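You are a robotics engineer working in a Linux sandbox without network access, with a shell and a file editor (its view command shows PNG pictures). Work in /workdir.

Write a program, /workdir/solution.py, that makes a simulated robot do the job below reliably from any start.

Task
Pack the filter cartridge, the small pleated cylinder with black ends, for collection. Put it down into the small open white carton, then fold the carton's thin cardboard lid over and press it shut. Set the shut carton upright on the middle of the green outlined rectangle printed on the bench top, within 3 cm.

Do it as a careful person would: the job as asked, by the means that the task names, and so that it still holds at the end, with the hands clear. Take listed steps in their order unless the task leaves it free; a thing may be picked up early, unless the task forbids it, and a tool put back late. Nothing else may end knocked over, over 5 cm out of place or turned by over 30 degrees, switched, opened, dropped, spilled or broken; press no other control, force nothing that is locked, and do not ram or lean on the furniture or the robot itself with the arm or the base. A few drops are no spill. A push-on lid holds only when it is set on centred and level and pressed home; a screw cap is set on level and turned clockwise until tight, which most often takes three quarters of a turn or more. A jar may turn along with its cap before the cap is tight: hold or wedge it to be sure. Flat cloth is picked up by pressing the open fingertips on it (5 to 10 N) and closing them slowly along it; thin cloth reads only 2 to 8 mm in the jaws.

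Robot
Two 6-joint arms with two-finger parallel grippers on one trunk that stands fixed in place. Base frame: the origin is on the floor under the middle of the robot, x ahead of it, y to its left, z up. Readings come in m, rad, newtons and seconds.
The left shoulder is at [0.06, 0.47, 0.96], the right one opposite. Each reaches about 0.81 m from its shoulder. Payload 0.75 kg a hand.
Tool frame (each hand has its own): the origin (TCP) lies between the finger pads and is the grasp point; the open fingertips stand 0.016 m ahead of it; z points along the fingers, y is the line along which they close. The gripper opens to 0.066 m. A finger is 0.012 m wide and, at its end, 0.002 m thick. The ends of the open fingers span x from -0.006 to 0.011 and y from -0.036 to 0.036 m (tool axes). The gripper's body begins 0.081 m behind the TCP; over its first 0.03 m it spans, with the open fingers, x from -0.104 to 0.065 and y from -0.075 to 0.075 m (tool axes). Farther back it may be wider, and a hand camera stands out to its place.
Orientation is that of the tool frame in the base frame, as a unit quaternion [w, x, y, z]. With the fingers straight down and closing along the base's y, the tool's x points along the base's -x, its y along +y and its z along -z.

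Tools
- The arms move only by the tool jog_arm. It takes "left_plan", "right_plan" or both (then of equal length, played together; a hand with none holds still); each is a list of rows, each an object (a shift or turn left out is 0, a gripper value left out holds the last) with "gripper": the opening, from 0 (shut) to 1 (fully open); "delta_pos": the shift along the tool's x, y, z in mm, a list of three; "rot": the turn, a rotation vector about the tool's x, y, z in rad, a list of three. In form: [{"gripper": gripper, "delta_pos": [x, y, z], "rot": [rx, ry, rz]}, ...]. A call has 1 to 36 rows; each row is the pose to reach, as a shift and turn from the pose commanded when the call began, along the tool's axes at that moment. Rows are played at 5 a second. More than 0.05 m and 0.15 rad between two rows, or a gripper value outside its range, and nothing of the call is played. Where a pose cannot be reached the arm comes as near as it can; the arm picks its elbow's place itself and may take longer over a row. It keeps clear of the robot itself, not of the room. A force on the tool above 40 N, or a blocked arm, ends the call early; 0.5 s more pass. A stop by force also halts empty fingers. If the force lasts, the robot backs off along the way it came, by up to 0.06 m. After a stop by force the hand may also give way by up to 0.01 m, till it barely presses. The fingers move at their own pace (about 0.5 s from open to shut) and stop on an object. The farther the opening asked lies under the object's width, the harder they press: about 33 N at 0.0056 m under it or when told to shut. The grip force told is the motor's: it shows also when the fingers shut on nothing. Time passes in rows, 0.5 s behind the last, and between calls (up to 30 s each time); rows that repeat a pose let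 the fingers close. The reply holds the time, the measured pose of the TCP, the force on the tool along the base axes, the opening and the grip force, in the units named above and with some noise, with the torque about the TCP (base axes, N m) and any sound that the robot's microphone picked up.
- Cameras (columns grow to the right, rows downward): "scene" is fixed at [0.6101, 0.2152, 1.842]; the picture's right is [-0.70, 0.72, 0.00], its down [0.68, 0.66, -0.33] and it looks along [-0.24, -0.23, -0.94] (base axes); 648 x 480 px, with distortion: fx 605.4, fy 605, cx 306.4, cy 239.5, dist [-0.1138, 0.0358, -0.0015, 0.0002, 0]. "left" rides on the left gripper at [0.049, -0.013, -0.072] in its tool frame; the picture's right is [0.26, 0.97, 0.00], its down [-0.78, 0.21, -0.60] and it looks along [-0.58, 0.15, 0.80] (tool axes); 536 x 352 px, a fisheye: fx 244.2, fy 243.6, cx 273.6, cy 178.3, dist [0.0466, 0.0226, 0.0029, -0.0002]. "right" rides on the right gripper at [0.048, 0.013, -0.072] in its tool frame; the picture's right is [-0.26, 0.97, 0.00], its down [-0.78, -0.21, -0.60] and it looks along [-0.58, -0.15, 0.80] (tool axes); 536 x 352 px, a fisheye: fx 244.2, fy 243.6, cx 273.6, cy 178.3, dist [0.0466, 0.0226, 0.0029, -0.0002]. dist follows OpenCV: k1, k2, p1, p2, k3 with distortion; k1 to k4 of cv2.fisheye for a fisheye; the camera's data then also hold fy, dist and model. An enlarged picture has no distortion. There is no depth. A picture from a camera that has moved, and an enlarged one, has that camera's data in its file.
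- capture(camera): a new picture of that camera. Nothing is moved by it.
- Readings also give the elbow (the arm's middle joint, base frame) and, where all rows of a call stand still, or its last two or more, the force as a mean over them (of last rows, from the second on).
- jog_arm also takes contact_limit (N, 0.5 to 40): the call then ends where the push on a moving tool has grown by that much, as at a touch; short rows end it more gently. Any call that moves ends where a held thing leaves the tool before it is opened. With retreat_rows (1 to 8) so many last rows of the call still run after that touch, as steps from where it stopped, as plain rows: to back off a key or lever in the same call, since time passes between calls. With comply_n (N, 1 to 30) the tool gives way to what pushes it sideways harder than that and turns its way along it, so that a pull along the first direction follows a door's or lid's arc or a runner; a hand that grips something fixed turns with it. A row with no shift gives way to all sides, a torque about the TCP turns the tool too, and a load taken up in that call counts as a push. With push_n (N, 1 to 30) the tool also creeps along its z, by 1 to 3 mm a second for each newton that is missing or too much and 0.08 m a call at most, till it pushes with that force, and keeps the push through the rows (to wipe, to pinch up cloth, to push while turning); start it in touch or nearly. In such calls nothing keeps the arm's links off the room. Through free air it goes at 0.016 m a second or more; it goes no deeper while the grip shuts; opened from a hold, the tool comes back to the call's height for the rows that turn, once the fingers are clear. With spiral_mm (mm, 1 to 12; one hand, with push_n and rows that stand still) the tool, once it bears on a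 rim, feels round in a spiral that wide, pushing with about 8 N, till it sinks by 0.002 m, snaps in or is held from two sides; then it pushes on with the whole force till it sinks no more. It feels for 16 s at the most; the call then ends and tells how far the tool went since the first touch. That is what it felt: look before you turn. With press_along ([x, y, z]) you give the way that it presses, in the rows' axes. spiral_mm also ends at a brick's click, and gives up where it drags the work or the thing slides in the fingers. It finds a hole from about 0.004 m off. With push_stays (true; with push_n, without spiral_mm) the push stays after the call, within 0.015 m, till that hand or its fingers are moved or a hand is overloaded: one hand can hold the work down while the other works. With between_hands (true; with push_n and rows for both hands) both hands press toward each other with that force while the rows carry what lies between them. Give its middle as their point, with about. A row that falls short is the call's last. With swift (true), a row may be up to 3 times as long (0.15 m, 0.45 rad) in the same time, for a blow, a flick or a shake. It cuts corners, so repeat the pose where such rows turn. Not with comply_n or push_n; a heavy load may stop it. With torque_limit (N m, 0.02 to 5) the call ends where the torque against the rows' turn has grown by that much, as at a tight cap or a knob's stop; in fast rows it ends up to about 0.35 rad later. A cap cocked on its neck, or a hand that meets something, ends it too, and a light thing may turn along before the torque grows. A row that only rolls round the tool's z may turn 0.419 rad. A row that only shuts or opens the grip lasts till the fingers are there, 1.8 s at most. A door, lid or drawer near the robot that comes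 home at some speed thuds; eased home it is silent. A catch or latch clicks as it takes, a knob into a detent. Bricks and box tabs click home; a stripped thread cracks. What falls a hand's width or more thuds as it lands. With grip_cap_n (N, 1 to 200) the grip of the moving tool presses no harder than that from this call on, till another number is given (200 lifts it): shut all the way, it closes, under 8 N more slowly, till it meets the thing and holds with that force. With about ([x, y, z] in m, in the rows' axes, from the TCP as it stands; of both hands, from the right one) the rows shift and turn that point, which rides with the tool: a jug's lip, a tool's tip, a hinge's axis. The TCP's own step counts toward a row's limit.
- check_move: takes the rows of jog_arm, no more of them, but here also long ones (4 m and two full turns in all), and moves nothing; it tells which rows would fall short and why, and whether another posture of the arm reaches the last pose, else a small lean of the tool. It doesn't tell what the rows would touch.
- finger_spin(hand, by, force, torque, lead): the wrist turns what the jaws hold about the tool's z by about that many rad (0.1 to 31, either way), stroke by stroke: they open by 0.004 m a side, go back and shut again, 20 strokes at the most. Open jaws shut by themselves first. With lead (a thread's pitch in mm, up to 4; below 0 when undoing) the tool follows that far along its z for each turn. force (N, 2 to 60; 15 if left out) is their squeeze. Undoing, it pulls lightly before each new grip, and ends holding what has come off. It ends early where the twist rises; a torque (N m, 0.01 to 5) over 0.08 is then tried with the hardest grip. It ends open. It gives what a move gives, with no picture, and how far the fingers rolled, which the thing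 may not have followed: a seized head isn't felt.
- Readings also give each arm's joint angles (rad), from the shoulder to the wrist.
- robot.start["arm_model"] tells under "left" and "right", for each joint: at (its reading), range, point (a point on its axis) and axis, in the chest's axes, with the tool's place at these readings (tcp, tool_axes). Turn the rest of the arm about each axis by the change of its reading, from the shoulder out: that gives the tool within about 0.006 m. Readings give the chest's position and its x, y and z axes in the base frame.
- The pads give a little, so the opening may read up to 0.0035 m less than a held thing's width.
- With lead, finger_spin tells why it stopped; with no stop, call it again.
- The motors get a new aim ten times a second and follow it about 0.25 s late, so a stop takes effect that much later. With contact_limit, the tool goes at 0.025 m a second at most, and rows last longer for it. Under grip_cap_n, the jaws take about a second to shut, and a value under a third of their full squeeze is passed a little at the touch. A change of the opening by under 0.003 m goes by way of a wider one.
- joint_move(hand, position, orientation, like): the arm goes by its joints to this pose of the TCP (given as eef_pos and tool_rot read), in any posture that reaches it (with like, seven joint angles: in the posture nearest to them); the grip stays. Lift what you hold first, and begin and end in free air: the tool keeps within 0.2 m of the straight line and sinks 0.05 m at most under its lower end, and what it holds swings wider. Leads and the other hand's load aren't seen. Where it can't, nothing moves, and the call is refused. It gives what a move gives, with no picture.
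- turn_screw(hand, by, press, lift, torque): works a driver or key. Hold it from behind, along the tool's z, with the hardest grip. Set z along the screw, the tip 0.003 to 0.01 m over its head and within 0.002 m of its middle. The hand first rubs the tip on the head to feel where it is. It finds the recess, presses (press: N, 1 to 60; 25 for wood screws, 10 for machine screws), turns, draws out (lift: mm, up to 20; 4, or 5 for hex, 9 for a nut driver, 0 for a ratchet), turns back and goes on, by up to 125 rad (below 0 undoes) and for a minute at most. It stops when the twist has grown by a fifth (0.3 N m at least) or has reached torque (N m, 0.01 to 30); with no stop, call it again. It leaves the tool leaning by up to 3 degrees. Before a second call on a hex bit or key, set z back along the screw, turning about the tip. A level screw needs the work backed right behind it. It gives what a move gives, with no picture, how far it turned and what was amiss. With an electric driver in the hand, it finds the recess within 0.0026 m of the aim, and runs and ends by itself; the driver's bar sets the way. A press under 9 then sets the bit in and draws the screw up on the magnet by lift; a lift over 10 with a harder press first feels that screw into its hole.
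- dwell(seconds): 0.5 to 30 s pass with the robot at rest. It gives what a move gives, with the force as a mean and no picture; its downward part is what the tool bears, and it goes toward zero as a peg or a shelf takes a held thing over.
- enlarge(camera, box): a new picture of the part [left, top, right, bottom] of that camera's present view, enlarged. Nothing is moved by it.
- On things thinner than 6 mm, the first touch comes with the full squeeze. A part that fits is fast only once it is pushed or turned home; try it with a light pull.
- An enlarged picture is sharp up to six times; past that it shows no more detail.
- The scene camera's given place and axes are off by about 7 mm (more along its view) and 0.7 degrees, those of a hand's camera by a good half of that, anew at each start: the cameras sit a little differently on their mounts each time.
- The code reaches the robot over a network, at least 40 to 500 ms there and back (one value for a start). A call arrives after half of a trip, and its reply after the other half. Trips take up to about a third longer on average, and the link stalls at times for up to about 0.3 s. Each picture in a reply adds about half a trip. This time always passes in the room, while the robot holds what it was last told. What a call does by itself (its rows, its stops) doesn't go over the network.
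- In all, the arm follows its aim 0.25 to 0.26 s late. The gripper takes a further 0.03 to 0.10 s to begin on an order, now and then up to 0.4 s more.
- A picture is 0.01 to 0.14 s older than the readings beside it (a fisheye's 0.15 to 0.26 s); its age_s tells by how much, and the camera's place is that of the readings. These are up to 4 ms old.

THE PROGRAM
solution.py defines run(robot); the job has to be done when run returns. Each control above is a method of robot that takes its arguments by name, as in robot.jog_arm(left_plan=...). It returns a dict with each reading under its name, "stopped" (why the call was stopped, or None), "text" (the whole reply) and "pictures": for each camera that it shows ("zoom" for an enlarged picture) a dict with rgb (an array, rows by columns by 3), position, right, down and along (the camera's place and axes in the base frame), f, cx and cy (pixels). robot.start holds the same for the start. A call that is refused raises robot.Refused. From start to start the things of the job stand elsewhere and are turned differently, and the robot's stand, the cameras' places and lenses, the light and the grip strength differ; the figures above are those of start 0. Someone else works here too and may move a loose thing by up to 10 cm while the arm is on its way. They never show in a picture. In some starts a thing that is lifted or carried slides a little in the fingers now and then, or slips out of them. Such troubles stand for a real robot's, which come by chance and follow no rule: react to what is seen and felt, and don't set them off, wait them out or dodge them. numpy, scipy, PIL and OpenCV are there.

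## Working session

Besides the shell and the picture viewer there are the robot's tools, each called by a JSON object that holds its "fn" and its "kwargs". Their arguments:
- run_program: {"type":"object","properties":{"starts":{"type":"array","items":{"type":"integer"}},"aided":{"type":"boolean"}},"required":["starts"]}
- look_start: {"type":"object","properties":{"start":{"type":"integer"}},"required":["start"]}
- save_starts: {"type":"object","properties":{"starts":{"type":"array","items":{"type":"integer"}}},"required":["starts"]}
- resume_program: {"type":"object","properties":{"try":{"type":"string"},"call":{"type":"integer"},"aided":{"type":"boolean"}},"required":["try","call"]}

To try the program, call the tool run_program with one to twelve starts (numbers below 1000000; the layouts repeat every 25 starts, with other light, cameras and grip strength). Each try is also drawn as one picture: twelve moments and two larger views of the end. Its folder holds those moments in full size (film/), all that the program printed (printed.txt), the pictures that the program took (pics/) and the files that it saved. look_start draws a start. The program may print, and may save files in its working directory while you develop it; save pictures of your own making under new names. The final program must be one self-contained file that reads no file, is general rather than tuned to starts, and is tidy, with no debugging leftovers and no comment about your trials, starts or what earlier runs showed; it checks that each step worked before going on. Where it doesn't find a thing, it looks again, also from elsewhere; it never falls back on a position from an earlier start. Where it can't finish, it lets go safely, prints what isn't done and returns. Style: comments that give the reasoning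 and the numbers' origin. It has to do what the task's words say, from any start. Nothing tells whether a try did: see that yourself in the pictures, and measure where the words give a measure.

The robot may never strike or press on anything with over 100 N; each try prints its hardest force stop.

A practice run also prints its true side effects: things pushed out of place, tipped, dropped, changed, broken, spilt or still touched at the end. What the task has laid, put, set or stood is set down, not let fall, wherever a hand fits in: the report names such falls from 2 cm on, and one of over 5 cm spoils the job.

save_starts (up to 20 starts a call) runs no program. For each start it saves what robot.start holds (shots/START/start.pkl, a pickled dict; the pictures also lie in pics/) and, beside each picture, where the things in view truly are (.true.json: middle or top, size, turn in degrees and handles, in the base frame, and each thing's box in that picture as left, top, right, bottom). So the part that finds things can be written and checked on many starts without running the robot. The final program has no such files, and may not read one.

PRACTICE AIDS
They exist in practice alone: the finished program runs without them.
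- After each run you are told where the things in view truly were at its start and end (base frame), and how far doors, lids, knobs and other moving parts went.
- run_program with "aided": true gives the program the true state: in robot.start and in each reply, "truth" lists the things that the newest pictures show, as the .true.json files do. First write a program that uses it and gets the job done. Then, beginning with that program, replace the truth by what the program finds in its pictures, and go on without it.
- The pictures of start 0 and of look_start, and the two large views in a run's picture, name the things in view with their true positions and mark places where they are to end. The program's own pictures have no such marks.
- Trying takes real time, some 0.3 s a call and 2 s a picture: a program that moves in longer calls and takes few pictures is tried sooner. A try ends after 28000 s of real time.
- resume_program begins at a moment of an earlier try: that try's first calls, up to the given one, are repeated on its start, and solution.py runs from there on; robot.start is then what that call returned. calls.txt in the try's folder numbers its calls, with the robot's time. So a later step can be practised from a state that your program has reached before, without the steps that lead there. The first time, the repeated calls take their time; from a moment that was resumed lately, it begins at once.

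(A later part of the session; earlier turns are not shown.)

```bash
cd /workdir/dev && wc -l p*.py && cat build.sh && cat p1_base.py
```

```text
  275 p1_base.py
  296 p2_vision.py
  231 p3_scene.py
  168 p4_arm.py
  241 p5_plan.py
  319 p6_task.py
   75 p9_debug.py
 1605 total
#!/bin/bash
cd /workdir/dev; cat p1_base.py p2_vision.py p3_scene.py p4_arm.py p5_plan.py p6_task.py > core.py
if [ "$1" = final ]; then cp core.py ../solution.py; else cat core.py p9_debug.py > ../solution.py; fi
"""Pack the filter cartridge, shut the carton and set it on the green rectangle.

The program works in rounds.  Each round parks the hands, finds carton and
cartridge in the scene camera and does the next step that is still missing, so a
thing that was moved or has slipped is simply met again in the next round:

  1. draw the open carton, by one wall, to a spot that both arms can reach;
  2. stand the cartridge in it;
  3. clamp the carton with the right hand (its crease is stiffer than its hold
     on the bench), fold the lid over and press it shut with the left;
  4. set it down on the middle of the rectangle.

The scene camera is off by a centimetre or two and the arm readings by some
degrees, so every grasp is aimed with the hand's own camera.  Lengths are in
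metres; poses are 4x4 matrices in the base frame.
"""
from contextlib import suppress
from functools import lru_cache

import cv2
import numpy as np
from scipy.spatial.transform import Rotation

# ------------------------------------------------------------------ the things
# Sizes were measured on the parts themselves.
BENCH_Z = 0.93
MARK_SIZE = (0.213, 0.164)                      # outer border of the printed line
WORK_X, WORK_Y = (0.2, 0.68), (-0.44, 0.44)     # the stretch that the arms can reach
# Carton frame: origin under its middle, x along it, y toward the hinge.
BOX_X, BOX_Y, BOX_H = 0.045, 0.030, 0.061       # half length, half width, height
WALL, FLOOR = 0.0022, 0.004
LID_LEN, TAB_AT, TAB_DEEP = 0.060, 0.0575, 0.0105
# Cartridge frame: origin in the middle of its body, z toward the spigot.
CART_R, CART_HALF, CAP = 0.018, 0.0225, 0.004
SPIGOT_R, SPIGOT_H = 0.007, 0.006

# ------------------------------------------------------------------- the robot
HANDS = ("left", "right")
MAX_OPENING = 0.066
TIP = 0.016                                     # fingertips ahead of the TCP
# Link vectors, from robot.start["arm_model"]; the left arm mirrors the right.
SHOULDER = {"left": np.array([0.06, 0.47, 0.96]), "right": np.array([0.06, -0.47, 0.96])}
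MIRROR = {"left": np.array([-1.0, 1, 1, -1, 1, -1]), "right": np.ones(6)}
UPPER_ARM, FOREARM, WRIST_TO_TCP = np.array([0.05955, 0.0, 0.3]), 0.3, 0.1998
MAX_SPAN = 0.585                                # shoulder to wrist; 0.02 is left for aiming
JOINT_LOW = np.array([-3.054, -1.815, 0.035, -3.054, -1.833, -3.054])
JOINT_HIGH = np.array([3.054, 1.222, 3.107, 3.054, 2.199, 3.054])

UP = np.array([0.0, 0.0, 1.0])
rad = np.radians


class Retry(Exception):
    """A step did not work out; the next round looks again and goes on from there."""


# -------------------------------------------------------------------- geometry
def rot_x(a):
    c, s = np.cos(a), np.sin(a)
    return np.array([[1, 0, 0], [0, c, -s], [0, s, c]])


def rot_y(a):
    c, s = np.cos(a), np.sin(a)
    return np.array([[c, 0, s], [0, 1, 0], [-s, 0, c]])


def rot_z(a):
    c, s = np.cos(a), np.sin(a)
    return np.array([[c, -s, 0], [s, c, 0], [0, 0, 1]])


def rot_of(vector):
    return cv2.Rodrigues(np.asarray(vector, float))[0]


def vector_of(rotation):
    return Rotation.from_matrix(rotation).as_rotvec()


def pose(rotation, position):
    T = np.eye(4)
    T[:3, :3], T[:3, 3] = rotation, position
    return T


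def inverse(T):
    return pose(T[:3, :3].T, -T[:3, :3].T @ T[:3, 3])


def apply(T, points):
    return np.asarray(points) @ T[:3, :3].T + T[:3, 3]


def shifted(T, shift):
    return pose(T[:3, :3], T[:3, 3] + shift)


def blend(A, B, share):
    turn = share * vector_of(A[:3, :3].T @ B[:3, :3])
    return pose(A[:3, :3] @ rot_of(turn), A[:3, 3] + share * (B[:3, 3] - A[:3, 3]))


def between(poses, step, turn):
    """A chain of poses filled in with steps of at most this shift and turn, less the first."""
    chain = []
    for A, B in zip(poses[:-1], poses[1:]):
        distance, angle = gap(A, B)
        count = max(1, int(np.ceil(max(distance / step, angle / turn))))
        chain += [blend(A, B, (i + 1) / count) for i in range(count)]
    return np.array(chain)


def gap(A, B):
    """Distance and angle between two poses."""
    cosine = (np.trace(A[:3, :3].T @ B[:3, :3]) - 1) / 2
    return np.linalg.norm(A[:3, 3] - B[:3, 3]), np.arccos(np.clip(cosine, -1, 1))


def wrap(angle):
    return (angle + np.pi) % (2 * np.pi) - np.pi


def bearing(vector):
    return np.arctan2(vector[1], vector[0])


def unit(vector):
    return vector / (np.linalg.norm(vector, axis=-1, keepdims=True) + 1e-12)


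def lean(T):
    """Angle between a thing's own z and the vertical."""
    return np.arccos(np.clip(T[2, 2], -1, 1))


def carton_at(xy, yaw):
    return pose(rot_z(yaw), [xy[0], xy[1], BENCH_Z])


def standing_at(xy, floor=BENCH_Z):
    return pose(np.eye(3), [xy[0], xy[1], floor + CART_HALF])


def lying_at(xy, spigot_bearing, floor=BENCH_Z):
    return pose(rot_z(spigot_bearing) @ rot_y(np.pi / 2), [xy[0], xy[1], floor + CART_R])


def tool_axes(heading, tilt):
    """Fingers down, then tilted to point toward heading; the camera trails behind."""
    return rot_z(heading) @ rot_y(np.pi - tilt)


def tips_at(axes, point):
    """The tool pose that has the middle of the fingertips at this point."""
    return pose(axes, np.asarray(point) - TIP * axes[:, 2])


def ring(radius, z, count=16):
    angles = np.linspace(0, 2 * np.pi, count, endpoint=False)
    return np.c_[radius * np.cos(angles), radius * np.sin(angles), np.full(count, z)]


def box_points(low, high, spacing=1.0):
    """A lattice that fills a box; with the default spacing, just its corners."""
    axes = [np.linspace(a, b, int(np.ceil((b - a) / spacing)) + 1) for a, b in zip(low, high)]
    return np.stack(np.meshgrid(*axes), -1).reshape(-1, 3)


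def box_distance(points, low, high):
    return np.maximum(low - points, points - high).max(axis=-1)


# ---------------------------------------------------------------------- shapes
def lid_frame(lid):
    """The lid, open by so many degrees: origin on the hinge, -y to the free edge, z outward."""
    return pose(rot_x(-rad(lid)), [0, BOX_Y + 0.0005, BOX_H + 0.001])


def carton_boxes(lid):
    """Floor, walls, lid and tab as (pose in the carton frame, half sizes)."""
    level, w, h = np.eye(3), WALL / 2, BOX_H / 2
    boxes = [(pose(level, [0, 0, FLOOR / 2]), (BOX_X, BOX_Y, FLOOR / 2))]
    for side in (-1, 1):
        boxes.append((pose(level, [side * (BOX_X - w), 0, h]), (w, BOX_Y, h)))
        boxes.append((pose(level, [0, side * (BOX_Y - w), h]), (BOX_X, w, h)))
    if lid is not None:
        hinge = lid_frame(lid)
        boxes.append((hinge @ pose(level, [0, -LID_LEN / 2, 0]), (BOX_X, LID_LEN / 2, 0.001)))
        boxes.append((hinge @ pose(level, [0, -TAB_AT, -TAB_DEEP / 2]), (0.036, 0.0007, TAB_DEEP / 2)))
    return [(frame, np.array(half)) for frame, half in boxes]


# A finger is a wedge.  Its cross-sections in the tool frame: z, x from, x to, thickness.
FINGER = np.array([(-0.081, -0.02, 0.022, 0.021), (-0.056, -0.029, 0.031, 0.021),
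                   (-0.039, -0.024, 0.028, 0.021), (-0.004, -0.009, 0.014, 0.011),
                   (TIP, -0.002, 0.009, 0.003)])
# The rest of the hand, as boxes in the tool frame: finger rail, wrist, the bracket
# that stands out along -x and the hand camera on its stalk along +x.
HAND_BOXES = np.array([[(-0.025, -0.075, -0.111), (0.025, 0.075, -0.081)],
                       [(-0.035, -0.035, -0.22), (0.035, 0.035, -0.111)],
                       [(-0.104, -0.028, -0.14), (-0.035, 0.028, -0.085)],
                       [(0.03, -0.026, -0.1), (0.067, 0.026, -0.068)]])
BODY_POINTS = np.vstack([box_points(low, high, 0.03) for low, high in HAND_BOXES])


def finger_corners(side, opening, sections=FINGER):
    return np.array([[x, side * (opening / 2 + y), z]
                     for z, x0, x1, thick in sections for x in (x0, x1) for y in (0, thick)])


def hand_points(opening):
    return np.vstack([BODY_POINTS, finger_corners(-1, opening), finger_corners(1, opening)])


def distance_to_hand(points, opening):
    """How far points, given in the tool frame, are from the hand; below 0 inside it."""
    x, y, z = np.moveaxis(points, -1, 0)
    x0, x1, thick = (np.interp(z, FINGER[:, 0], column) for column in FINGER.T[1:])
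    y = np.abs(y) - opening / 2
    fingers = np.max([x0 - x, x - x1, -y, y - thick, z - TIP, FINGER[0, 0] - z], axis=0)
    return np.min([fingers] + [box_distance(points, *box) for box in HAND_BOXES], axis=0)


# ------------------------------------------------------------------ kinematics
def forward(hand, q):
    waist = rot_z(q[0])
    forearm = waist @ rot_y(q[1] + q[2])
    axes = forearm @ rot_z(q[3]) @ rot_y(q[4]) @ rot_z(q[5])
    return pose(axes, SHOULDER[hand] + waist @ rot_y(q[1]) @ UPPER_ARM
                + FOREARM * forearm[:, 2] + WRIST_TO_TCP * axes[:, 2])


def wrist_of(hand, T):
    return T[..., :3, 3] - WRIST_TO_TCP * T[..., :3, 2] - SHOULDER[hand]


def joints_for(hand, T):
    """Joint angles for one pose or many, elbow up; beyond its reach the arm is stretched."""
    x, y, z = np.moveaxis(wrist_of(hand, T), -1, 0)
    upper, crook = np.linalg.norm(UPPER_ARM), np.arctan2(UPPER_ARM[0], UPPER_ARM[2])
    span = np.clip(np.sqrt(x * x + y * y + z * z), 0.1, upper + FOREARM - 0.002)
    waist = np.arctan2(y, x)
    rise = np.arctan2(np.hypot(x, y), z) - np.arccos((upper ** 2 + span ** 2 - FOREARM ** 2) / (2 * upper * span))
    bend = np.arccos((span ** 2 - upper ** 2 - FOREARM ** 2) / (2 * upper * FOREARM))
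    back = Rotation.from_euler("ZY", np.stack([waist, rise + bend], -1).reshape(-1, 2)).inv().as_matrix()
    rest = back.reshape(T[..., :3, :3].shape) @ T[..., :3, :3]
    return np.stack([waist, rise - crook, bend + crook, np.arctan2(rest[..., 1, 2], rest[..., 0, 2]),
                     np.arccos(np.clip(rest[..., 2, 2], -1, 1)),
                     np.arctan2(rest[..., 2, 1], -rest[..., 2, 0])], -1)


def strain(hand, T):
    """0 for poses that suit the arm, more near its limits, infinite beyond them.

    The limits: a nearly straight arm, a nearly straight wrist and the joints' ends."""
    q = joints_for(hand, T)
    room = np.stack([(MAX_SPAN - np.linalg.norm(wrist_of(hand, T), axis=-1)) / 0.04,
                     (q[..., 4] - 0.22) / 0.25,
                     (np.minimum(q - JOINT_LOW, JOINT_HIGH - q).min(axis=-1) - 0.1) / 0.3])
    return np.where(room.min(axis=0) < 0, np.inf, np.sum(np.maximum(1 - room, 0) ** 2, axis=0))


def drawn_in(hand, T):
    """The pose, moved level toward the shoulder as far as it takes to be in easy reach."""
    wrist = wrist_of(hand, T)
    excess = np.hypot(*wrist[:2]) - np.sqrt((MAX_SPAN - 0.005) ** 2 - wrist[2] ** 2)
    return shifted(T, -max(excess, 0) * unit(wrist * [1, 1, 0]))


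def raised(q):
    """The arm swung up about its shoulder, which lifts the hand by some 0.12 m."""
    return q - [0, 0.22, 0, 0, 0, 0]
```

```bash
cd /workdir/dev && cat p5_plan.py
```

```text
# -------------------------------------------------------------------- planning
THINGS_HEIGHT = 0.055           # taken for all that is on the bench map: the trays are 0.05
MARGIN = 0.012                  # kept from other things wherever it can be
LOW, HIGH = 0.016, 0.076        # carrying heights: just off the bench, and over a carton's rim
YAWS = rad(np.arange(0, 360, 15))
NO_POINTS = np.empty((0, 3))


class Hold:
    """One way for a hand to take a thing: the tool's pose and the way in and out."""

    def __init__(self, hand, heading, tilt, tips, opening, width, back=0.0, up=0.03, cost=0.0):
        self.hand, self.opening, self.width, self.back, self.up, self.cost = hand, opening, width, back, up, cost
        self.pose = tips_at(tool_axes(heading, tilt), tips)
        self.near = self.clear_of(self.pose)
        # The first look is taken from farther off and steeply enough to see the thing's top.
        axes = tool_axes(heading, np.clip(tilt, -rad(35), rad(35)))
        self.look = drawn_in(hand, tips_at(axes, apply(self.near, TIP * UP) - 0.075 * axes[:, 2]))

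    def clear_of(self, T):
        """The pose from which the fingers go in to T, and to which they come out."""
        return shifted(T, self.up * UP - self.back * unit(T[:3, 2] * [1, 1, 0]))


def clamps(hand, T):
    """Across the carton's width from one end, flat enough to pass under the open lid."""
    return [Hold(hand, bearing(T[:3, 0]) + turn, rad(58), apply(T, [-0.024 * np.cos(turn), 0, 0.03]),
                 MAX_OPENING, 2 * BOX_Y, back=0.033, up=0.006, cost=0.4) for turn in (0, np.pi)]


def carton_holds(hand, carton):
    T, yaw = carton.pose, bearing(carton.pose[:3, 0])
    holds = clamps(hand, T)
    for turn in (0, np.pi):
        for tilt in rad([-45, -30, -15, 0, 15, 30, 45]):
            if carton.lid < 30:
                holds.append(Hold(hand, yaw + turn, tilt, apply(T, [0, 0, 0.034]), MAX_OPENING, 2 * BOX_Y, up=0.04))
                continue
            # The open carton is pinched by its front wall or an end wall, 0.017 below the rim.
            walls = [(0, x, -BOX_Y + WALL / 2) for x in (0, -0.012, 0.012, -0.026, 0.026)]
            walls += [(np.pi / 2, end * (BOX_X - WALL / 2), y) for end in (-1, 1) for y in (0, -0.008, 0.008)]
            holds += [Hold(hand, yaw + turn + along, tilt, apply(T, [x, y, 0.044]), 0.024, WALL, up=0.032,
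                           cost=4 * np.hypot(x, y) + 0.15 * abs(tilt)) for along, x, y in walls]
    return holds


def cartridge_holds(hand, cartridge):
    T = cartridge.pose
    if cartridge.standing:
        # By its upper half, so that the fingers' thin ends are all that enters the carton.
        return [Hold(hand, heading, tilt, T[:3, 3] + 0.0205 * UP + tool_axes(heading, tilt) @ [-0.003, 0, TIP],
                     MAX_OPENING, 2 * CART_R, up=0.038, cost=0.2 * abs(tilt))
                for heading in YAWS for tilt in rad([-45, -30, -15, -8, 0, 10, 20, 30, 45])]
    # Taken aslant, a lying cartridge can be turned upright by tilting the other way.
    return [Hold(hand, bearing(T[:3, 2]) + turn, tilt, T[:3, 3] + tool_axes(bearing(T[:3, 2]) + turn, tilt)[:, 2] * 0.008,
                 MAX_OPENING, 2 * CART_R, up=0.04)
            for turn in (0, np.pi) for tilt in rad([-55, -45, -35, -15, 0, 15, 35, 45, 55])]


def in_tool_frames(poses, points):
    return (points - poses[:, None, :3, 3]) @ poses[:, :3, :3]


def from_frames(poses, points):
    return points @ np.swapaxes(poses[:, :3, :3], 1, 2) + poses[:, None, :3, 3]


def room_from(points, poses, opening):
    """The least distance between these points and a hand at any of these poses."""
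    return distance_to_hand(in_tool_frames(np.array(poses), points), opening).min(initial=1.0)


def room_over(bench, points):
    return np.maximum(points[..., 2] - BENCH_Z - THINGS_HEIGHT, bench.at(bench.to_things, points) - 0.003).min()


def hand_room(bench, others, poses, opening):
    """The room that a hand has at these poses: from the map, from other points, from the bench."""
    points = from_frames(np.array(poses), hand_points(opening))
    if points[..., 2].min() < BENCH_Z + 0.005:
        return -1.0
    return min(room_over(bench, points), room_from(others, poses, opening))


def load_room(bench, others, poses, thing):
    """The same for a carried thing at these poses of its own."""
    return min(room_over(bench, from_frames(poses, box_points(*thing.body, 0.03))),
               box_distance(in_tool_frames(poses, others), *thing.body).min(initial=1.0))


def unbroken(hand, poses):
    """Whether the arm can run through these closely spaced poses."""
    return np.isfinite(strain(hand, poses)).all() and np.abs(np.diff(joints_for(hand, poses), axis=0)).max() < 0.9


def usable(holds, bench, own, others):
    """The holds that the arms reach without touching anything, with strain added to their cost."""
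    kept = []
    for hold in holds:
        effort = strain(hold.hand, np.array([hold.pose, hold.near])).max()
        if np.isinf(effort):
            continue
        approach = between([hold.look, hold.look, hold.near], 0.03, 0.2)
        entry = between([hold.near, hold.near, hold.pose], 0.012, 0.2)
        if not unbroken(hold.hand, approach) or room_from(own, entry, hold.opening) < 0.0015:
            continue
        # Before the first look the hand may be 0.02 m off, so it needs more room there.
        room = min(hand_room(bench, others, entry, hold.opening),
                   hand_room(bench, np.vstack([own, others]), approach[:1], MAX_OPENING) - 0.012,
                   hand_room(bench, others, approach, hold.opening))
        if room > 0.002 and room_from(own, approach, hold.opening) > 0.0015:
            hold.cost += effort + max(0, 1 - room / (1.5 * MARGIN))
            kept.append(hold)
    return kept


def routes(start, goal, heights, around):
    """Ways to carry a thing from one pose to another, as closely spaced poses of the thing.

    It is lifted, turned about the vertical either way round (and about its own y, to
    stand it up) and taken straight there, or round the other thing."""
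    turn = wrap(bearing(goal[:3, 1]) - bearing(start[:3, 1]))
    tip = vector_of(start[:3, :3].T @ rot_z(-turn) @ goal[:3, :3])
    a, b = start[:3, 3], goal[:3, 3]
    detours = [] if around is None else list(around * [1, 1, 0] + ring(0.105, a[2], 8))
    detours.sort(key=lambda via: np.linalg.norm(via - a) + np.linalg.norm(via - b))
    for spin in (turn, turn - np.copysign(2 * np.pi, turn)):
        for via, turned in [((a + b) / 2, 0.5), (b, 0.0), *((via, 0.6) for via in detours[:5])]:
            knots = np.array([(*a + heights[0] * UP, 0), (*via + heights[0] * UP, turned),
                              (*via + heights[1] * UP, turned), (*b + heights[1] * UP, 1)])
            steps = np.diff(knots, axis=0)
            marks = np.cumsum([0, *np.maximum(np.linalg.norm(steps[:, :3], axis=1) / 0.02,
                                              steps[:, 3] * (abs(spin) + np.linalg.norm(tip)) / 0.2) + 1e-6])
            at = np.union1d(marks, np.arange(0, marks[-1]))
            chain = np.array([np.interp(at, marks, column) for column in knots.T]).T
            yield np.array([pose(rot_z(part * spin) @ start[:3, :3] @ rot_of(part * tip), place)
                            for *place, part in chain])


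def plan_carry(bench, thing, holds, goals, costs, other, into=False):
    """The cheapest (hold, route, goal) that takes a thing to one of these goals, or None.

    With into, the goals lie within the other thing, which is the carton."""
    if not holds or not len(goals):
        return None
    others = NO_POINTS if other is None else other.points
    around = None if other is None else other.pose[:3, 3]
    grips = [inverse(thing.pose) @ hold.pose for hold in holds]
    lifted = goals + pose(np.eye(3), (HIGH if into else 0.035) * UP) - np.eye(4)
    table = []
    for hold, grip in zip(holds, grips):
        roll = np.abs(joints_for(hold.hand, goals @ grip) - joints_for(hold.hand, hold.pose))[:, 3:].sum(axis=1)
        table.append(costs + hold.cost + 0.08 * roll
                     + np.maximum(strain(hold.hand, goals @ grip), strain(hold.hand, lifted @ grip)))
    table, pairs = np.array(table), []
    for h, g in zip(*np.unravel_index(np.argsort(table, axis=None), table.shape)):
        if np.isinf(table[h, g]) or len(pairs) == 400:
            break
        hold, end = holds[h], goals[g] @ grips[h]
        leaving = [end, shifted(end, 0.06 * UP) if into else hold.clear_of(end)]
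        if hand_room(bench, others, leaving, RELEASE if into else hold.opening) > (0.003 if into else MARGIN):
            pairs.append((hold, grips[h], goals[g]))
    # The best pairs are much alike, so a spread of the later ones is tried too.
    pairs = pairs[:12] + pairs[12::14]
    clearance = LOW if thing.name == "carton" or thing.standing else 2 * LOW
    for heights in ((clearance, HIGH if into else clearance), (HIGH, HIGH)):
        for hold, grip, goal in pairs:
            for route in routes(thing.pose, goal, heights, around):
                if not unbroken(hold.hand, route @ grip):
                    continue
                rooms = [min(hand_room(bench, others, part @ grip, hold.width), load_room(bench, others, part, thing))
                         for part in (route[:1], route)]
                if rooms[1] >= min(MARGIN, rooms[0] - 0.001):
                    return hold, route, goal
    return None


# ------------------------------------------------------ where the carton should stand
RELEASE = 0.044                 # opening that frees the cartridge and still fits in the carton
FOLD_STYLES = ((-112, 45), (-125, 45), (-100, 45), (-112, 55), (-125, 55))


def fold_pose(style, lid, off=0.0):
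    """The shut left fingers on the lid's outside, 0.05 from the hinge, in the carton frame.

    Wide open, the lid's edge rides on the fingers' flank, so the tips keep farther off."""
    off += np.interp(lid, [0, 50, 90, 130, 150], [0.003, 0.004, 0.005, 0.012, 0.015])
    return tips_at(tool_axes(*rad(style)), apply(lid_frame(lid), [0.003, -0.05, off]))


def fold_path(style, lid):
    """Poses in the carton frame: to look from, 0.03 short of the lid, and along its arc."""
    lid = max(lid, 45)
    short = shifted(fold_pose(style, lid), 0.03 * lid_frame(min(lid, 90))[:3, 2])
    arc = [fold_pose(style, angle) for angle in np.linspace(lid, 0, 1 + int(lid / 6))]
    return np.array([shifted(short, -0.06 * short[:3, 2]), short, *arc])


def plan_fold(bench, carton):
    """The right hand's clamp and the left hand's path for the carton where it is, or None."""
    holds = usable(clamps("right", carton.pose)[:1], bench, carton.points, NO_POINTS)
    if not holds:
        return None
    holder = apply(holds[0].pose, hand_points(holds[0].width))
    options = []
    for rank, style in enumerate(FOLD_STYLES):
        path = carton.pose @ fold_path(style, carton.lid)
        if unbroken("left", path) and hand_room(bench, holder, path, 0) > MARGIN:
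            options.append((strain("left", path).max() + 0.1 * rank, path))
    return (holds[0], min(options, key=lambda option: option[0])[1]) if options else None


def fold_costs(bench, poses, lid):
    """How well each of these carton poses would suit the folding."""
    clamp = clamps("right", np.eye(4))[0]
    right = np.max([strain("right", poses @ T) for T in (clamp.pose, clamp.near)], axis=0)
    left = np.min([np.max([strain("left", poses @ T) for T in fold_path(style, lid)[[0, 1, -16, -1]]], axis=0)
                   for style in FOLD_STYLES[:2]], axis=0)
    # The right hand's camera hangs low behind the clamped end.
    behind = bench.at(bench.to_things, from_frames(poses, np.array([[-0.09, 0, 0], [-0.15, 0, 0]]))).min(axis=1)
    return np.where(behind > 0.05, right + left, np.inf)


def pack_costs(poses, lid, cartridge, holds):
    """The same for putting the cartridge in, with one of these holds on it."""
    inside = Carton(np.eye(4), lid).points
    costs, cheapest = np.full(len(poses), np.inf), {}
    for hold in sorted(holds, key=lambda hold: -hold.cost):
        cheapest[hold.hand, round(hold.pose[2, 0], 2)] = hold
    for hold in cheapest.values():
        grip = pose(rot_z(-bearing(hold.pose[:3, 1])), -0 * UP) @ shifted(hold.pose, -cartridge.pose[:3, 3])
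        for yaw in YAWS:
            put = pose(rot_z(yaw), (FLOOR + CART_HALF) * UP) @ grip
            if room_from(inside, [put, shifted(put, 0.06 * UP)], RELEASE) > 0.004:
                costs = np.minimum(costs, hold.cost + strain(hold.hand, poses @ shifted(put, HIGH * UP)))
    # Carton and lid must leave the hand room to fetch the cartridge.
    apart = np.linalg.norm(from_frames(poses, np.array([[0, 0, 0], [0, 0.04, 0]]))[..., :2]
                           - cartridge.pose[:2, 3], axis=2).min(axis=1)
    return np.where(apart > 0.11, costs + 10 * np.maximum(0.14 - apart, 0), np.inf)
```

```bash
cd /workdir/dev && cat p6_task.py
```

```text
# --------------------------------------------------------------------- the job
ROUNDS = 24                     # a plain run takes four or five


class Job:
    def __init__(self, robot):
        self.robot = robot
        self.arms = {hand: Arm(robot, hand) for hand in HANDS}
        self.mark = self.bench = self.carton = self.cartridge = None
        self.expected = {"carton": None, "cartridge": None}     # where to look first
        self.packed = self.shut = self.delivered = False

    # ---- looking
    def views(self, scene):
        """The scene camera's view and then, for what that does not show, the hands' from above."""
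        yield scene
        places = [("left", (0.38, 0.3)), ("left", (0.42, 0.08)), ("right", (0.42, -0.08)), ("right", (0.42, -0.28))]
        if self.carton is not None:
            behind = self.carton.pose[:2, 3] + 0.05 * unit(self.carton.pose[:2, 3] - scene.whole.eye[:2])
            places.insert(0, ("left" if behind[1] > 0 else "right", behind))
        for hand, place in places:
            arm = self.arms[hand]
            axes = tool_axes(bearing(place - SHOULDER[hand][:2]), rad(15))
            arm.come_to(drawn_in(hand, pose(axes, [*place, BENCH_Z] - 0.19 * axes[:, 2])))
            if self.carton is not None and np.linalg.norm(self.carton.pose[:2, 3] - place) < 0.1:
                with suppress(Retry):
                    arm.aim_at(self.carton, 0.03)
            yield arm.view()
            arm.park()

    def survey(self):
        """With the hands out of the way, find everything afresh."""
        for arm in self.arms.values():
            arm.park()
        scene = View(self.robot, "scene")
        self.carton = self.cartridge = None
        for view in self.views(scene):
            if self.mark is None:
                self.mark = best_of([find_mark(view.whole)], 1.0, 0.4)
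            if self.carton is None:
                self.note_carton(find_carton(view, self.expected["carton"]))
            if self.carton is not None and self.cartridge is None:
                self.note_cartridge(view)
            if self.mark is not None and self.cartridge is not None:
                break
        else:
            raise Retry("the rectangle, the carton or the cartridge is not to be seen")
        for arm in self.arms.values():
            arm.park()
        self.bench = Bench(scene.whole, self.mark, [self.carton, self.cartridge])
        self.expected = {"carton": self.carton.pose, "cartridge": self.cartridge.pose}
        self.delivered = self.shut and self.off_centre() < 0.02

    def note_carton(self, carton):
        before = self.expected["carton"]
        if carton is not None and carton.lid <= 30 and before is not None:
            # From above, a nearly shut carton looks the same either way round.
            flip = np.pi * (carton.pose[:3, 0] @ before[:3, 0] < 0)
            carton = Carton(carton.pose @ pose(rot_z(flip), 0), 0 if self.shut else carton.lid)
        self.shut = self.shut and (carton is None or carton.lid == 0)
        self.carton = carton

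    def note_cartridge(self, view):
        carton = self.carton
        if self.packed and carton.lid < 75:         # the lid hides what was seen to be in there
            self.cartridge = Cartridge(standing_at(carton.pose[:2, 3], BENCH_Z + FLOOR))
            return
        places = [lambda: find_cartridge(view, carton, self.expected["cartridge"]), lambda: find_inside(view, carton)]
        for find in places[::-1] if self.packed else places:
            self.cartridge = find()
            if self.cartridge is not None:
                self.packed = box_distance(apply(inverse(carton.pose), self.cartridge.pose[:3, 3]), *carton.body) < 0
                return

    def off_centre(self):
        return np.linalg.norm(self.carton.pose[:2, 3] - self.mark[:2, 3])

    # ---- handling
    def take(self, hold, thing):
        """Aim, go in and grip.  Gives the arm and its pose in the thing's frame."""
        arm = self.arms[hold.hand]
        arm.come_to(hold.look)
        arm.aim_at(thing, 0.03)
        if hold.opening < MAX_OPENING:
            arm.grip(hold.opening)
        # Half of the play that the fingers have on each side of the thing.
        tolerance = min((hold.opening - hold.width) / 4, 0.004)
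        for _ in range(3):
            arm.go(hold.near)
            arm.settle(tolerance)
            arm.aim_at(thing, 0.01)
            error = apply(inverse(hold.near), arm.pose[:3, 3])
            if abs(error[1]) < tolerance and np.linalg.norm(error) < 0.006:
                break
        arm.hold = hold
        arm.go(hold.pose, step=0.006)
        if gap(arm.pose, hold.pose)[0] > 0.011:
            raise Retry(f"the fingers met something on the way to the {thing.name}")
        arm.grip(0, 15 if hold.width == 2 * BOX_Y else 25)      # gently on the hollow carton
        if abs(arm.opening + 0.0015 - hold.width) > 0.004:      # the pads give up to 0.003
            raise Retry(f"the fingers did not close on the {thing.name}")
        return arm, inverse(thing.pose) @ arm.pose

    def set_down(self, arm, grip, route, goal):
        """Carry along the route and lower a little past the bench, which the soft arm gives."""
        arm.go(*route @ grip)
        arm.settle(0.004)
        arm.go(shifted(goal @ grip, -0.004 * UP), step=0.005)

    def move(self, thing, plan):
        """Carry out a plan, if there is one."""
        if plan is None:
            return False
        hold, route, goal = plan
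        print(f"Moving the {thing.name} with the {hold.hand} hand.")
        arm, grip = self.take(hold, thing)
        self.expected[thing.name] = goal
        self.set_down(arm, grip, route, goal)
        return True

    # ---- step 1: bring carton and cartridge within easy reach
    def carton_places(self):
        """Poses for the carton: clear of the bench's things, of the rectangle's middle and of where it is."""
        spots = self.bench.spots(0.078)
        spots = spots[np.linalg.norm(spots - self.mark[:3, 3], axis=1) > 0.08]
        poses = np.array([carton_at(spot, yaw) for spot in spots for yaw in YAWS])
        return poses[self.remoteness(poses, self.carton.pose) > 0.5]

    @staticmethod
    def remoteness(poses, T):
        """Distance and turn in one figure: 1 for each 0.1 m and for each radian."""
        turn = np.arccos(np.clip(poses[:, :3, 0] @ T[:3, 0], -1, 1))
        return np.linalg.norm(poses[:, :3, 3] - T[:3, 3], axis=1) / 0.1 + turn

    def move_carton(self, poses, costs, stages=None):
        """To the cheapest pose in reach; failing that, to one of the stages on the way there."""
        carton, loose = self.carton, None if self.packed else self.cartridge
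        if not np.isfinite(costs).any():
            return False
        own = np.vstack([carton.points, self.cartridge.points]) if self.packed else carton.points
        holds = usable([hold for hand in HANDS for hold in carton_holds(hand, carton)], self.bench, own,
                       NO_POINTS if loose is None else loose.points)
        choices = [(poses, costs + 0.08 * self.remoteness(poses, carton.pose))]
        if stages is not None:
            best = poses[costs.argmin()]
            left_over = self.remoteness(stages, best)
            nearer = left_over < self.remoteness(carton.pose[None], best) - 0.4
            choices.append((stages, np.where(nearer, left_over, np.inf)))
        for goals, costs in choices:
            if loose is not None:
                costs = np.where(np.linalg.norm(goals[:, :2, 3] - loose.pose[:2, 3], axis=1) > 0.1, costs, np.inf)
            fair = np.isfinite(costs)
            if self.move(carton, plan_carry(self.bench, carton, holds, goals[fair], costs[fair], loose)):
                return True
        return False

    def cartridge_holds(self, others):
        holds = [hold for hand in HANDS for hold in cartridge_holds(hand, self.cartridge)]
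        return usable(holds, self.bench, NO_POINTS, others)

    def cartridge_places(self):
        """Spots for the cartridge and their costs: handy for the left arm, clear of carton and edge."""
        spots = self.bench.spots(0.06)
        spots = spots[np.linalg.norm(spots - self.carton.pose[:3, 3], axis=1) > 0.15]
        return spots, (8 * np.abs(np.linalg.norm(spots - SHOULDER["left"], axis=1) - 0.4)
                       + 2 * np.linalg.norm(spots - self.cartridge.pose[:3, 3], axis=1))

    def move_cartridge(self):
        """Stand it on a handier spot; if it lies awkwardly, first turn it where it lies."""
        cartridge, holds = self.cartridge, self.cartridge_holds(self.carton.points)
        spots, costs = self.cartridge_places()
        if cartridge.standing:
            costs = np.where(np.linalg.norm(spots - cartridge.pose[:3, 3], axis=1) > 0.06, costs, np.inf)
        goals = np.array([pose(rot_z(yaw), spot + CART_HALF * UP) for spot in spots for yaw in YAWS])
        plan = plan_carry(self.bench, cartridge, holds, goals, np.repeat(costs, len(YAWS)), self.carton)
        if plan is None and not cartridge.standing:
            goals = np.array([lying_at(spot, bearing(SHOULDER["left"] - spot) + turn)
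                              for spot in spots for turn in rad([-60, 60])])
            plan = plan_carry(self.bench, cartridge, holds, goals, np.repeat(costs, 2), self.carton)
        return self.move(cartridge, plan)

    # ---- step 2: pack
    def pack(self):
        """Put the cartridge in, or make the one move that this needs first."""
        bench, carton, cartridge = self.bench, self.carton, self.cartridge
        if not cartridge.standing and self.move_cartridge():
            return True
        plan, poses = None, self.carton_places()
        packing, folding = np.full(len(poses), np.inf), fold_costs(bench, poses, carton.lid)
        if cartridge.standing:
            goals = np.array([carton.pose @ pose(rot_z(yaw), (FLOOR + CART_HALF) * UP) for yaw in YAWS])
            plan = plan_carry(bench, cartridge, self.cartridge_holds(carton.points), goals,
                              np.zeros(len(goals)), carton, into=True)
            if plan is not None and self.plan_fold() is not None:
                return self.insert(*plan)
            packing = pack_costs(poses, carton.lid, cartridge, self.cartridge_holds(NO_POINTS))
        # The carton is best moved while empty, to where it can be both filled and shut.
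        if self.move_carton(poses, packing + folding):
            return True
        if plan is not None:
            return self.insert(*plan)
        return (self.move_carton(poses, packing + np.minimum(folding, 3), poses)
                or self.move_cartridge() or self.move_carton(poses, folding, poses))

    def insert(self, hold, route, goal):
        print(f"Putting the cartridge in with the {hold.hand} hand.")
        arm, grip = self.take(hold, self.cartridge)
        arm.go(*route @ grip)
        try:
            for span in (0.024, 0.01):
                arm.settle()
                view = arm.view()
                held = self.in_hand(arm, view, grip)
                view.in_front.append(Cartridge(arm.pose @ held).points)
                arm.aim_at(self.carton, span, view)
                # Centre the cartridge as it now sits in the fingers, and find how low it hangs.
                end = goal @ grip
                sits = Cartridge(end @ held)
                end = shifted(end, [*(goal - sits.pose)[:2, 3], BENCH_Z + FLOOR - sits.points[:, 2].min()])
                arm.go(shifted(end, (BOX_H - FLOOR + 0.012) * UP), step=0.008)
        except Retry:
            self.set_down(arm, grip, route[::-1], self.cartridge.pose)
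            raise
        arm.go(shifted(end, -0.002 * UP), step=0.006)
        if arm.pose[2, 3] > end[2, 3] + 0.012:
            self.set_down(arm, grip, route[::-1], self.cartridge.pose)
            raise Retry("the cartridge did not go down into the carton")
        arm.hold, self.packed = None, True
        arm.grip(RELEASE)
        arm.go(shifted(end, 0.06 * UP), step=0.008)
        return True

    @staticmethod
    def in_hand(arm, view, grip):
        """The cartridge's pose in the tool frame: it may have slid since it was gripped."""
        guess = Cartridge(arm.pose @ inverse(grip))
        picture = view.close_up(guess.points, 0.015)
        swings = [angle * arm.pose[:3, 1] for angle in rad([-24, -12, 0, 12, 24])]
        guesses = search(picture, cartridge_outline, guess.pose, (0.009, 0.009, 0.012), swings, step=0.0015)
        score, found = best_fit(picture, cartridge_outline, guesses, 0.004, rad(8))
        return inverse(arm.pose) @ (found if score > 0.35 else guess.pose)

    # ---- step 3: shut
    def plan_fold(self):
        return plan_fold(self.bench, self.carton) if self.off_centre() > 0.05 else None

    def close(self):
        """Shut the lid, or first move the carton to where that can be done."""
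        plan = self.plan_fold()
        if plan is None:
            poses = self.carton_places()
            return self.move_carton(poses, fold_costs(self.bench, poses, self.carton.lid), poses)
        print("Folding the lid over.")
        (hold, path), left = plan, self.arms["left"]
        right, grip = self.take(hold, self.carton)
        left.come_to(drawn_in("left", path[0]))
        left.aim_at(self.carton, 0.03, left.view(right.convex_parts()))
        left.grip(0)
        left.go(path[1])
        left.settle()
        left.clicked = False
        left.go(*path[2:], step=0.008)
        # The arm gives about 2 mm for each newton, so these depths press with some 6 and 14 N.
        for depth in (0.012, 0.028):
            left.go(shifted(path[-1], -depth * UP), step=0.004)
            left.go(shifted(path[-1], 0.035 * UP), step=0.01)
            flat = self.lid_seen_by(right) == 0
            if flat and left.clicked:
                break
        if not flat:
            raise Retry("the lid is not down")
        self.shut, self.carton = True, Carton(self.carton.pose, 0)
        left.park()
        plan = plan_carry(self.bench, self.carton, [hold], self.on_mark(), np.zeros(len(YAWS)), None)
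        if plan is not None:
            print("Setting the carton on the rectangle.")
            self.expected["carton"] = plan[2]
            self.set_down(right, grip, *plan[1:])
        return True

    def lid_seen_by(self, arm):
        """The clamping hand's camera faces the carton's end, where even a small gap shows."""
        picture = arm.view().close_up(self.carton.points, 0.01)
        body = carton_outline(None)
        guesses = search(picture, body, self.carton.pose, (0.006,) * 3, [0 * UP], count=3, step=0.001)
        leeway = (0.003, rad(2))
        return fit_lid(picture, [best_fit(picture, body, guesses, *leeway)[1]], LID_ANGLES, leeway)[1].lid

    # ---- step 4: deliver
    def on_mark(self):
        return np.array([carton_at(self.mark[:2, 3], yaw) for yaw in YAWS])

    def deliver(self):
        return self.move_carton(self.on_mark(), np.zeros(len(YAWS)), self.carton_places())

    def still_to_do(self):
        steps = (("the cartridge is not in the carton", self.packed), ("the lid is not shut", self.shut),
                 ("the carton is not on the middle of the rectangle", self.delivered))
        return [words for words, done in steps if not done]


def run(robot):
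    job, stuck = Job(robot), 0
    for _ in range(ROUNDS):
        try:
            job.survey()
            if job.delivered:
                print(f"Done: the shut carton stands {1000 * job.off_centre():.0f} mm from the rectangle's middle.")
                return
            step = job.deliver if job.shut else job.close if job.packed else job.pack
            stuck = 0 if step() else stuck + 1
        except Retry as trouble:
            print(f"Looking again: {trouble}.")
        if stuck == 2:
            break
    for arm in job.arms.values():
        with suppress(Retry):
            arm.park()
    print("Not finished: " + "; ".join(job.still_to_do()) + ".")
```

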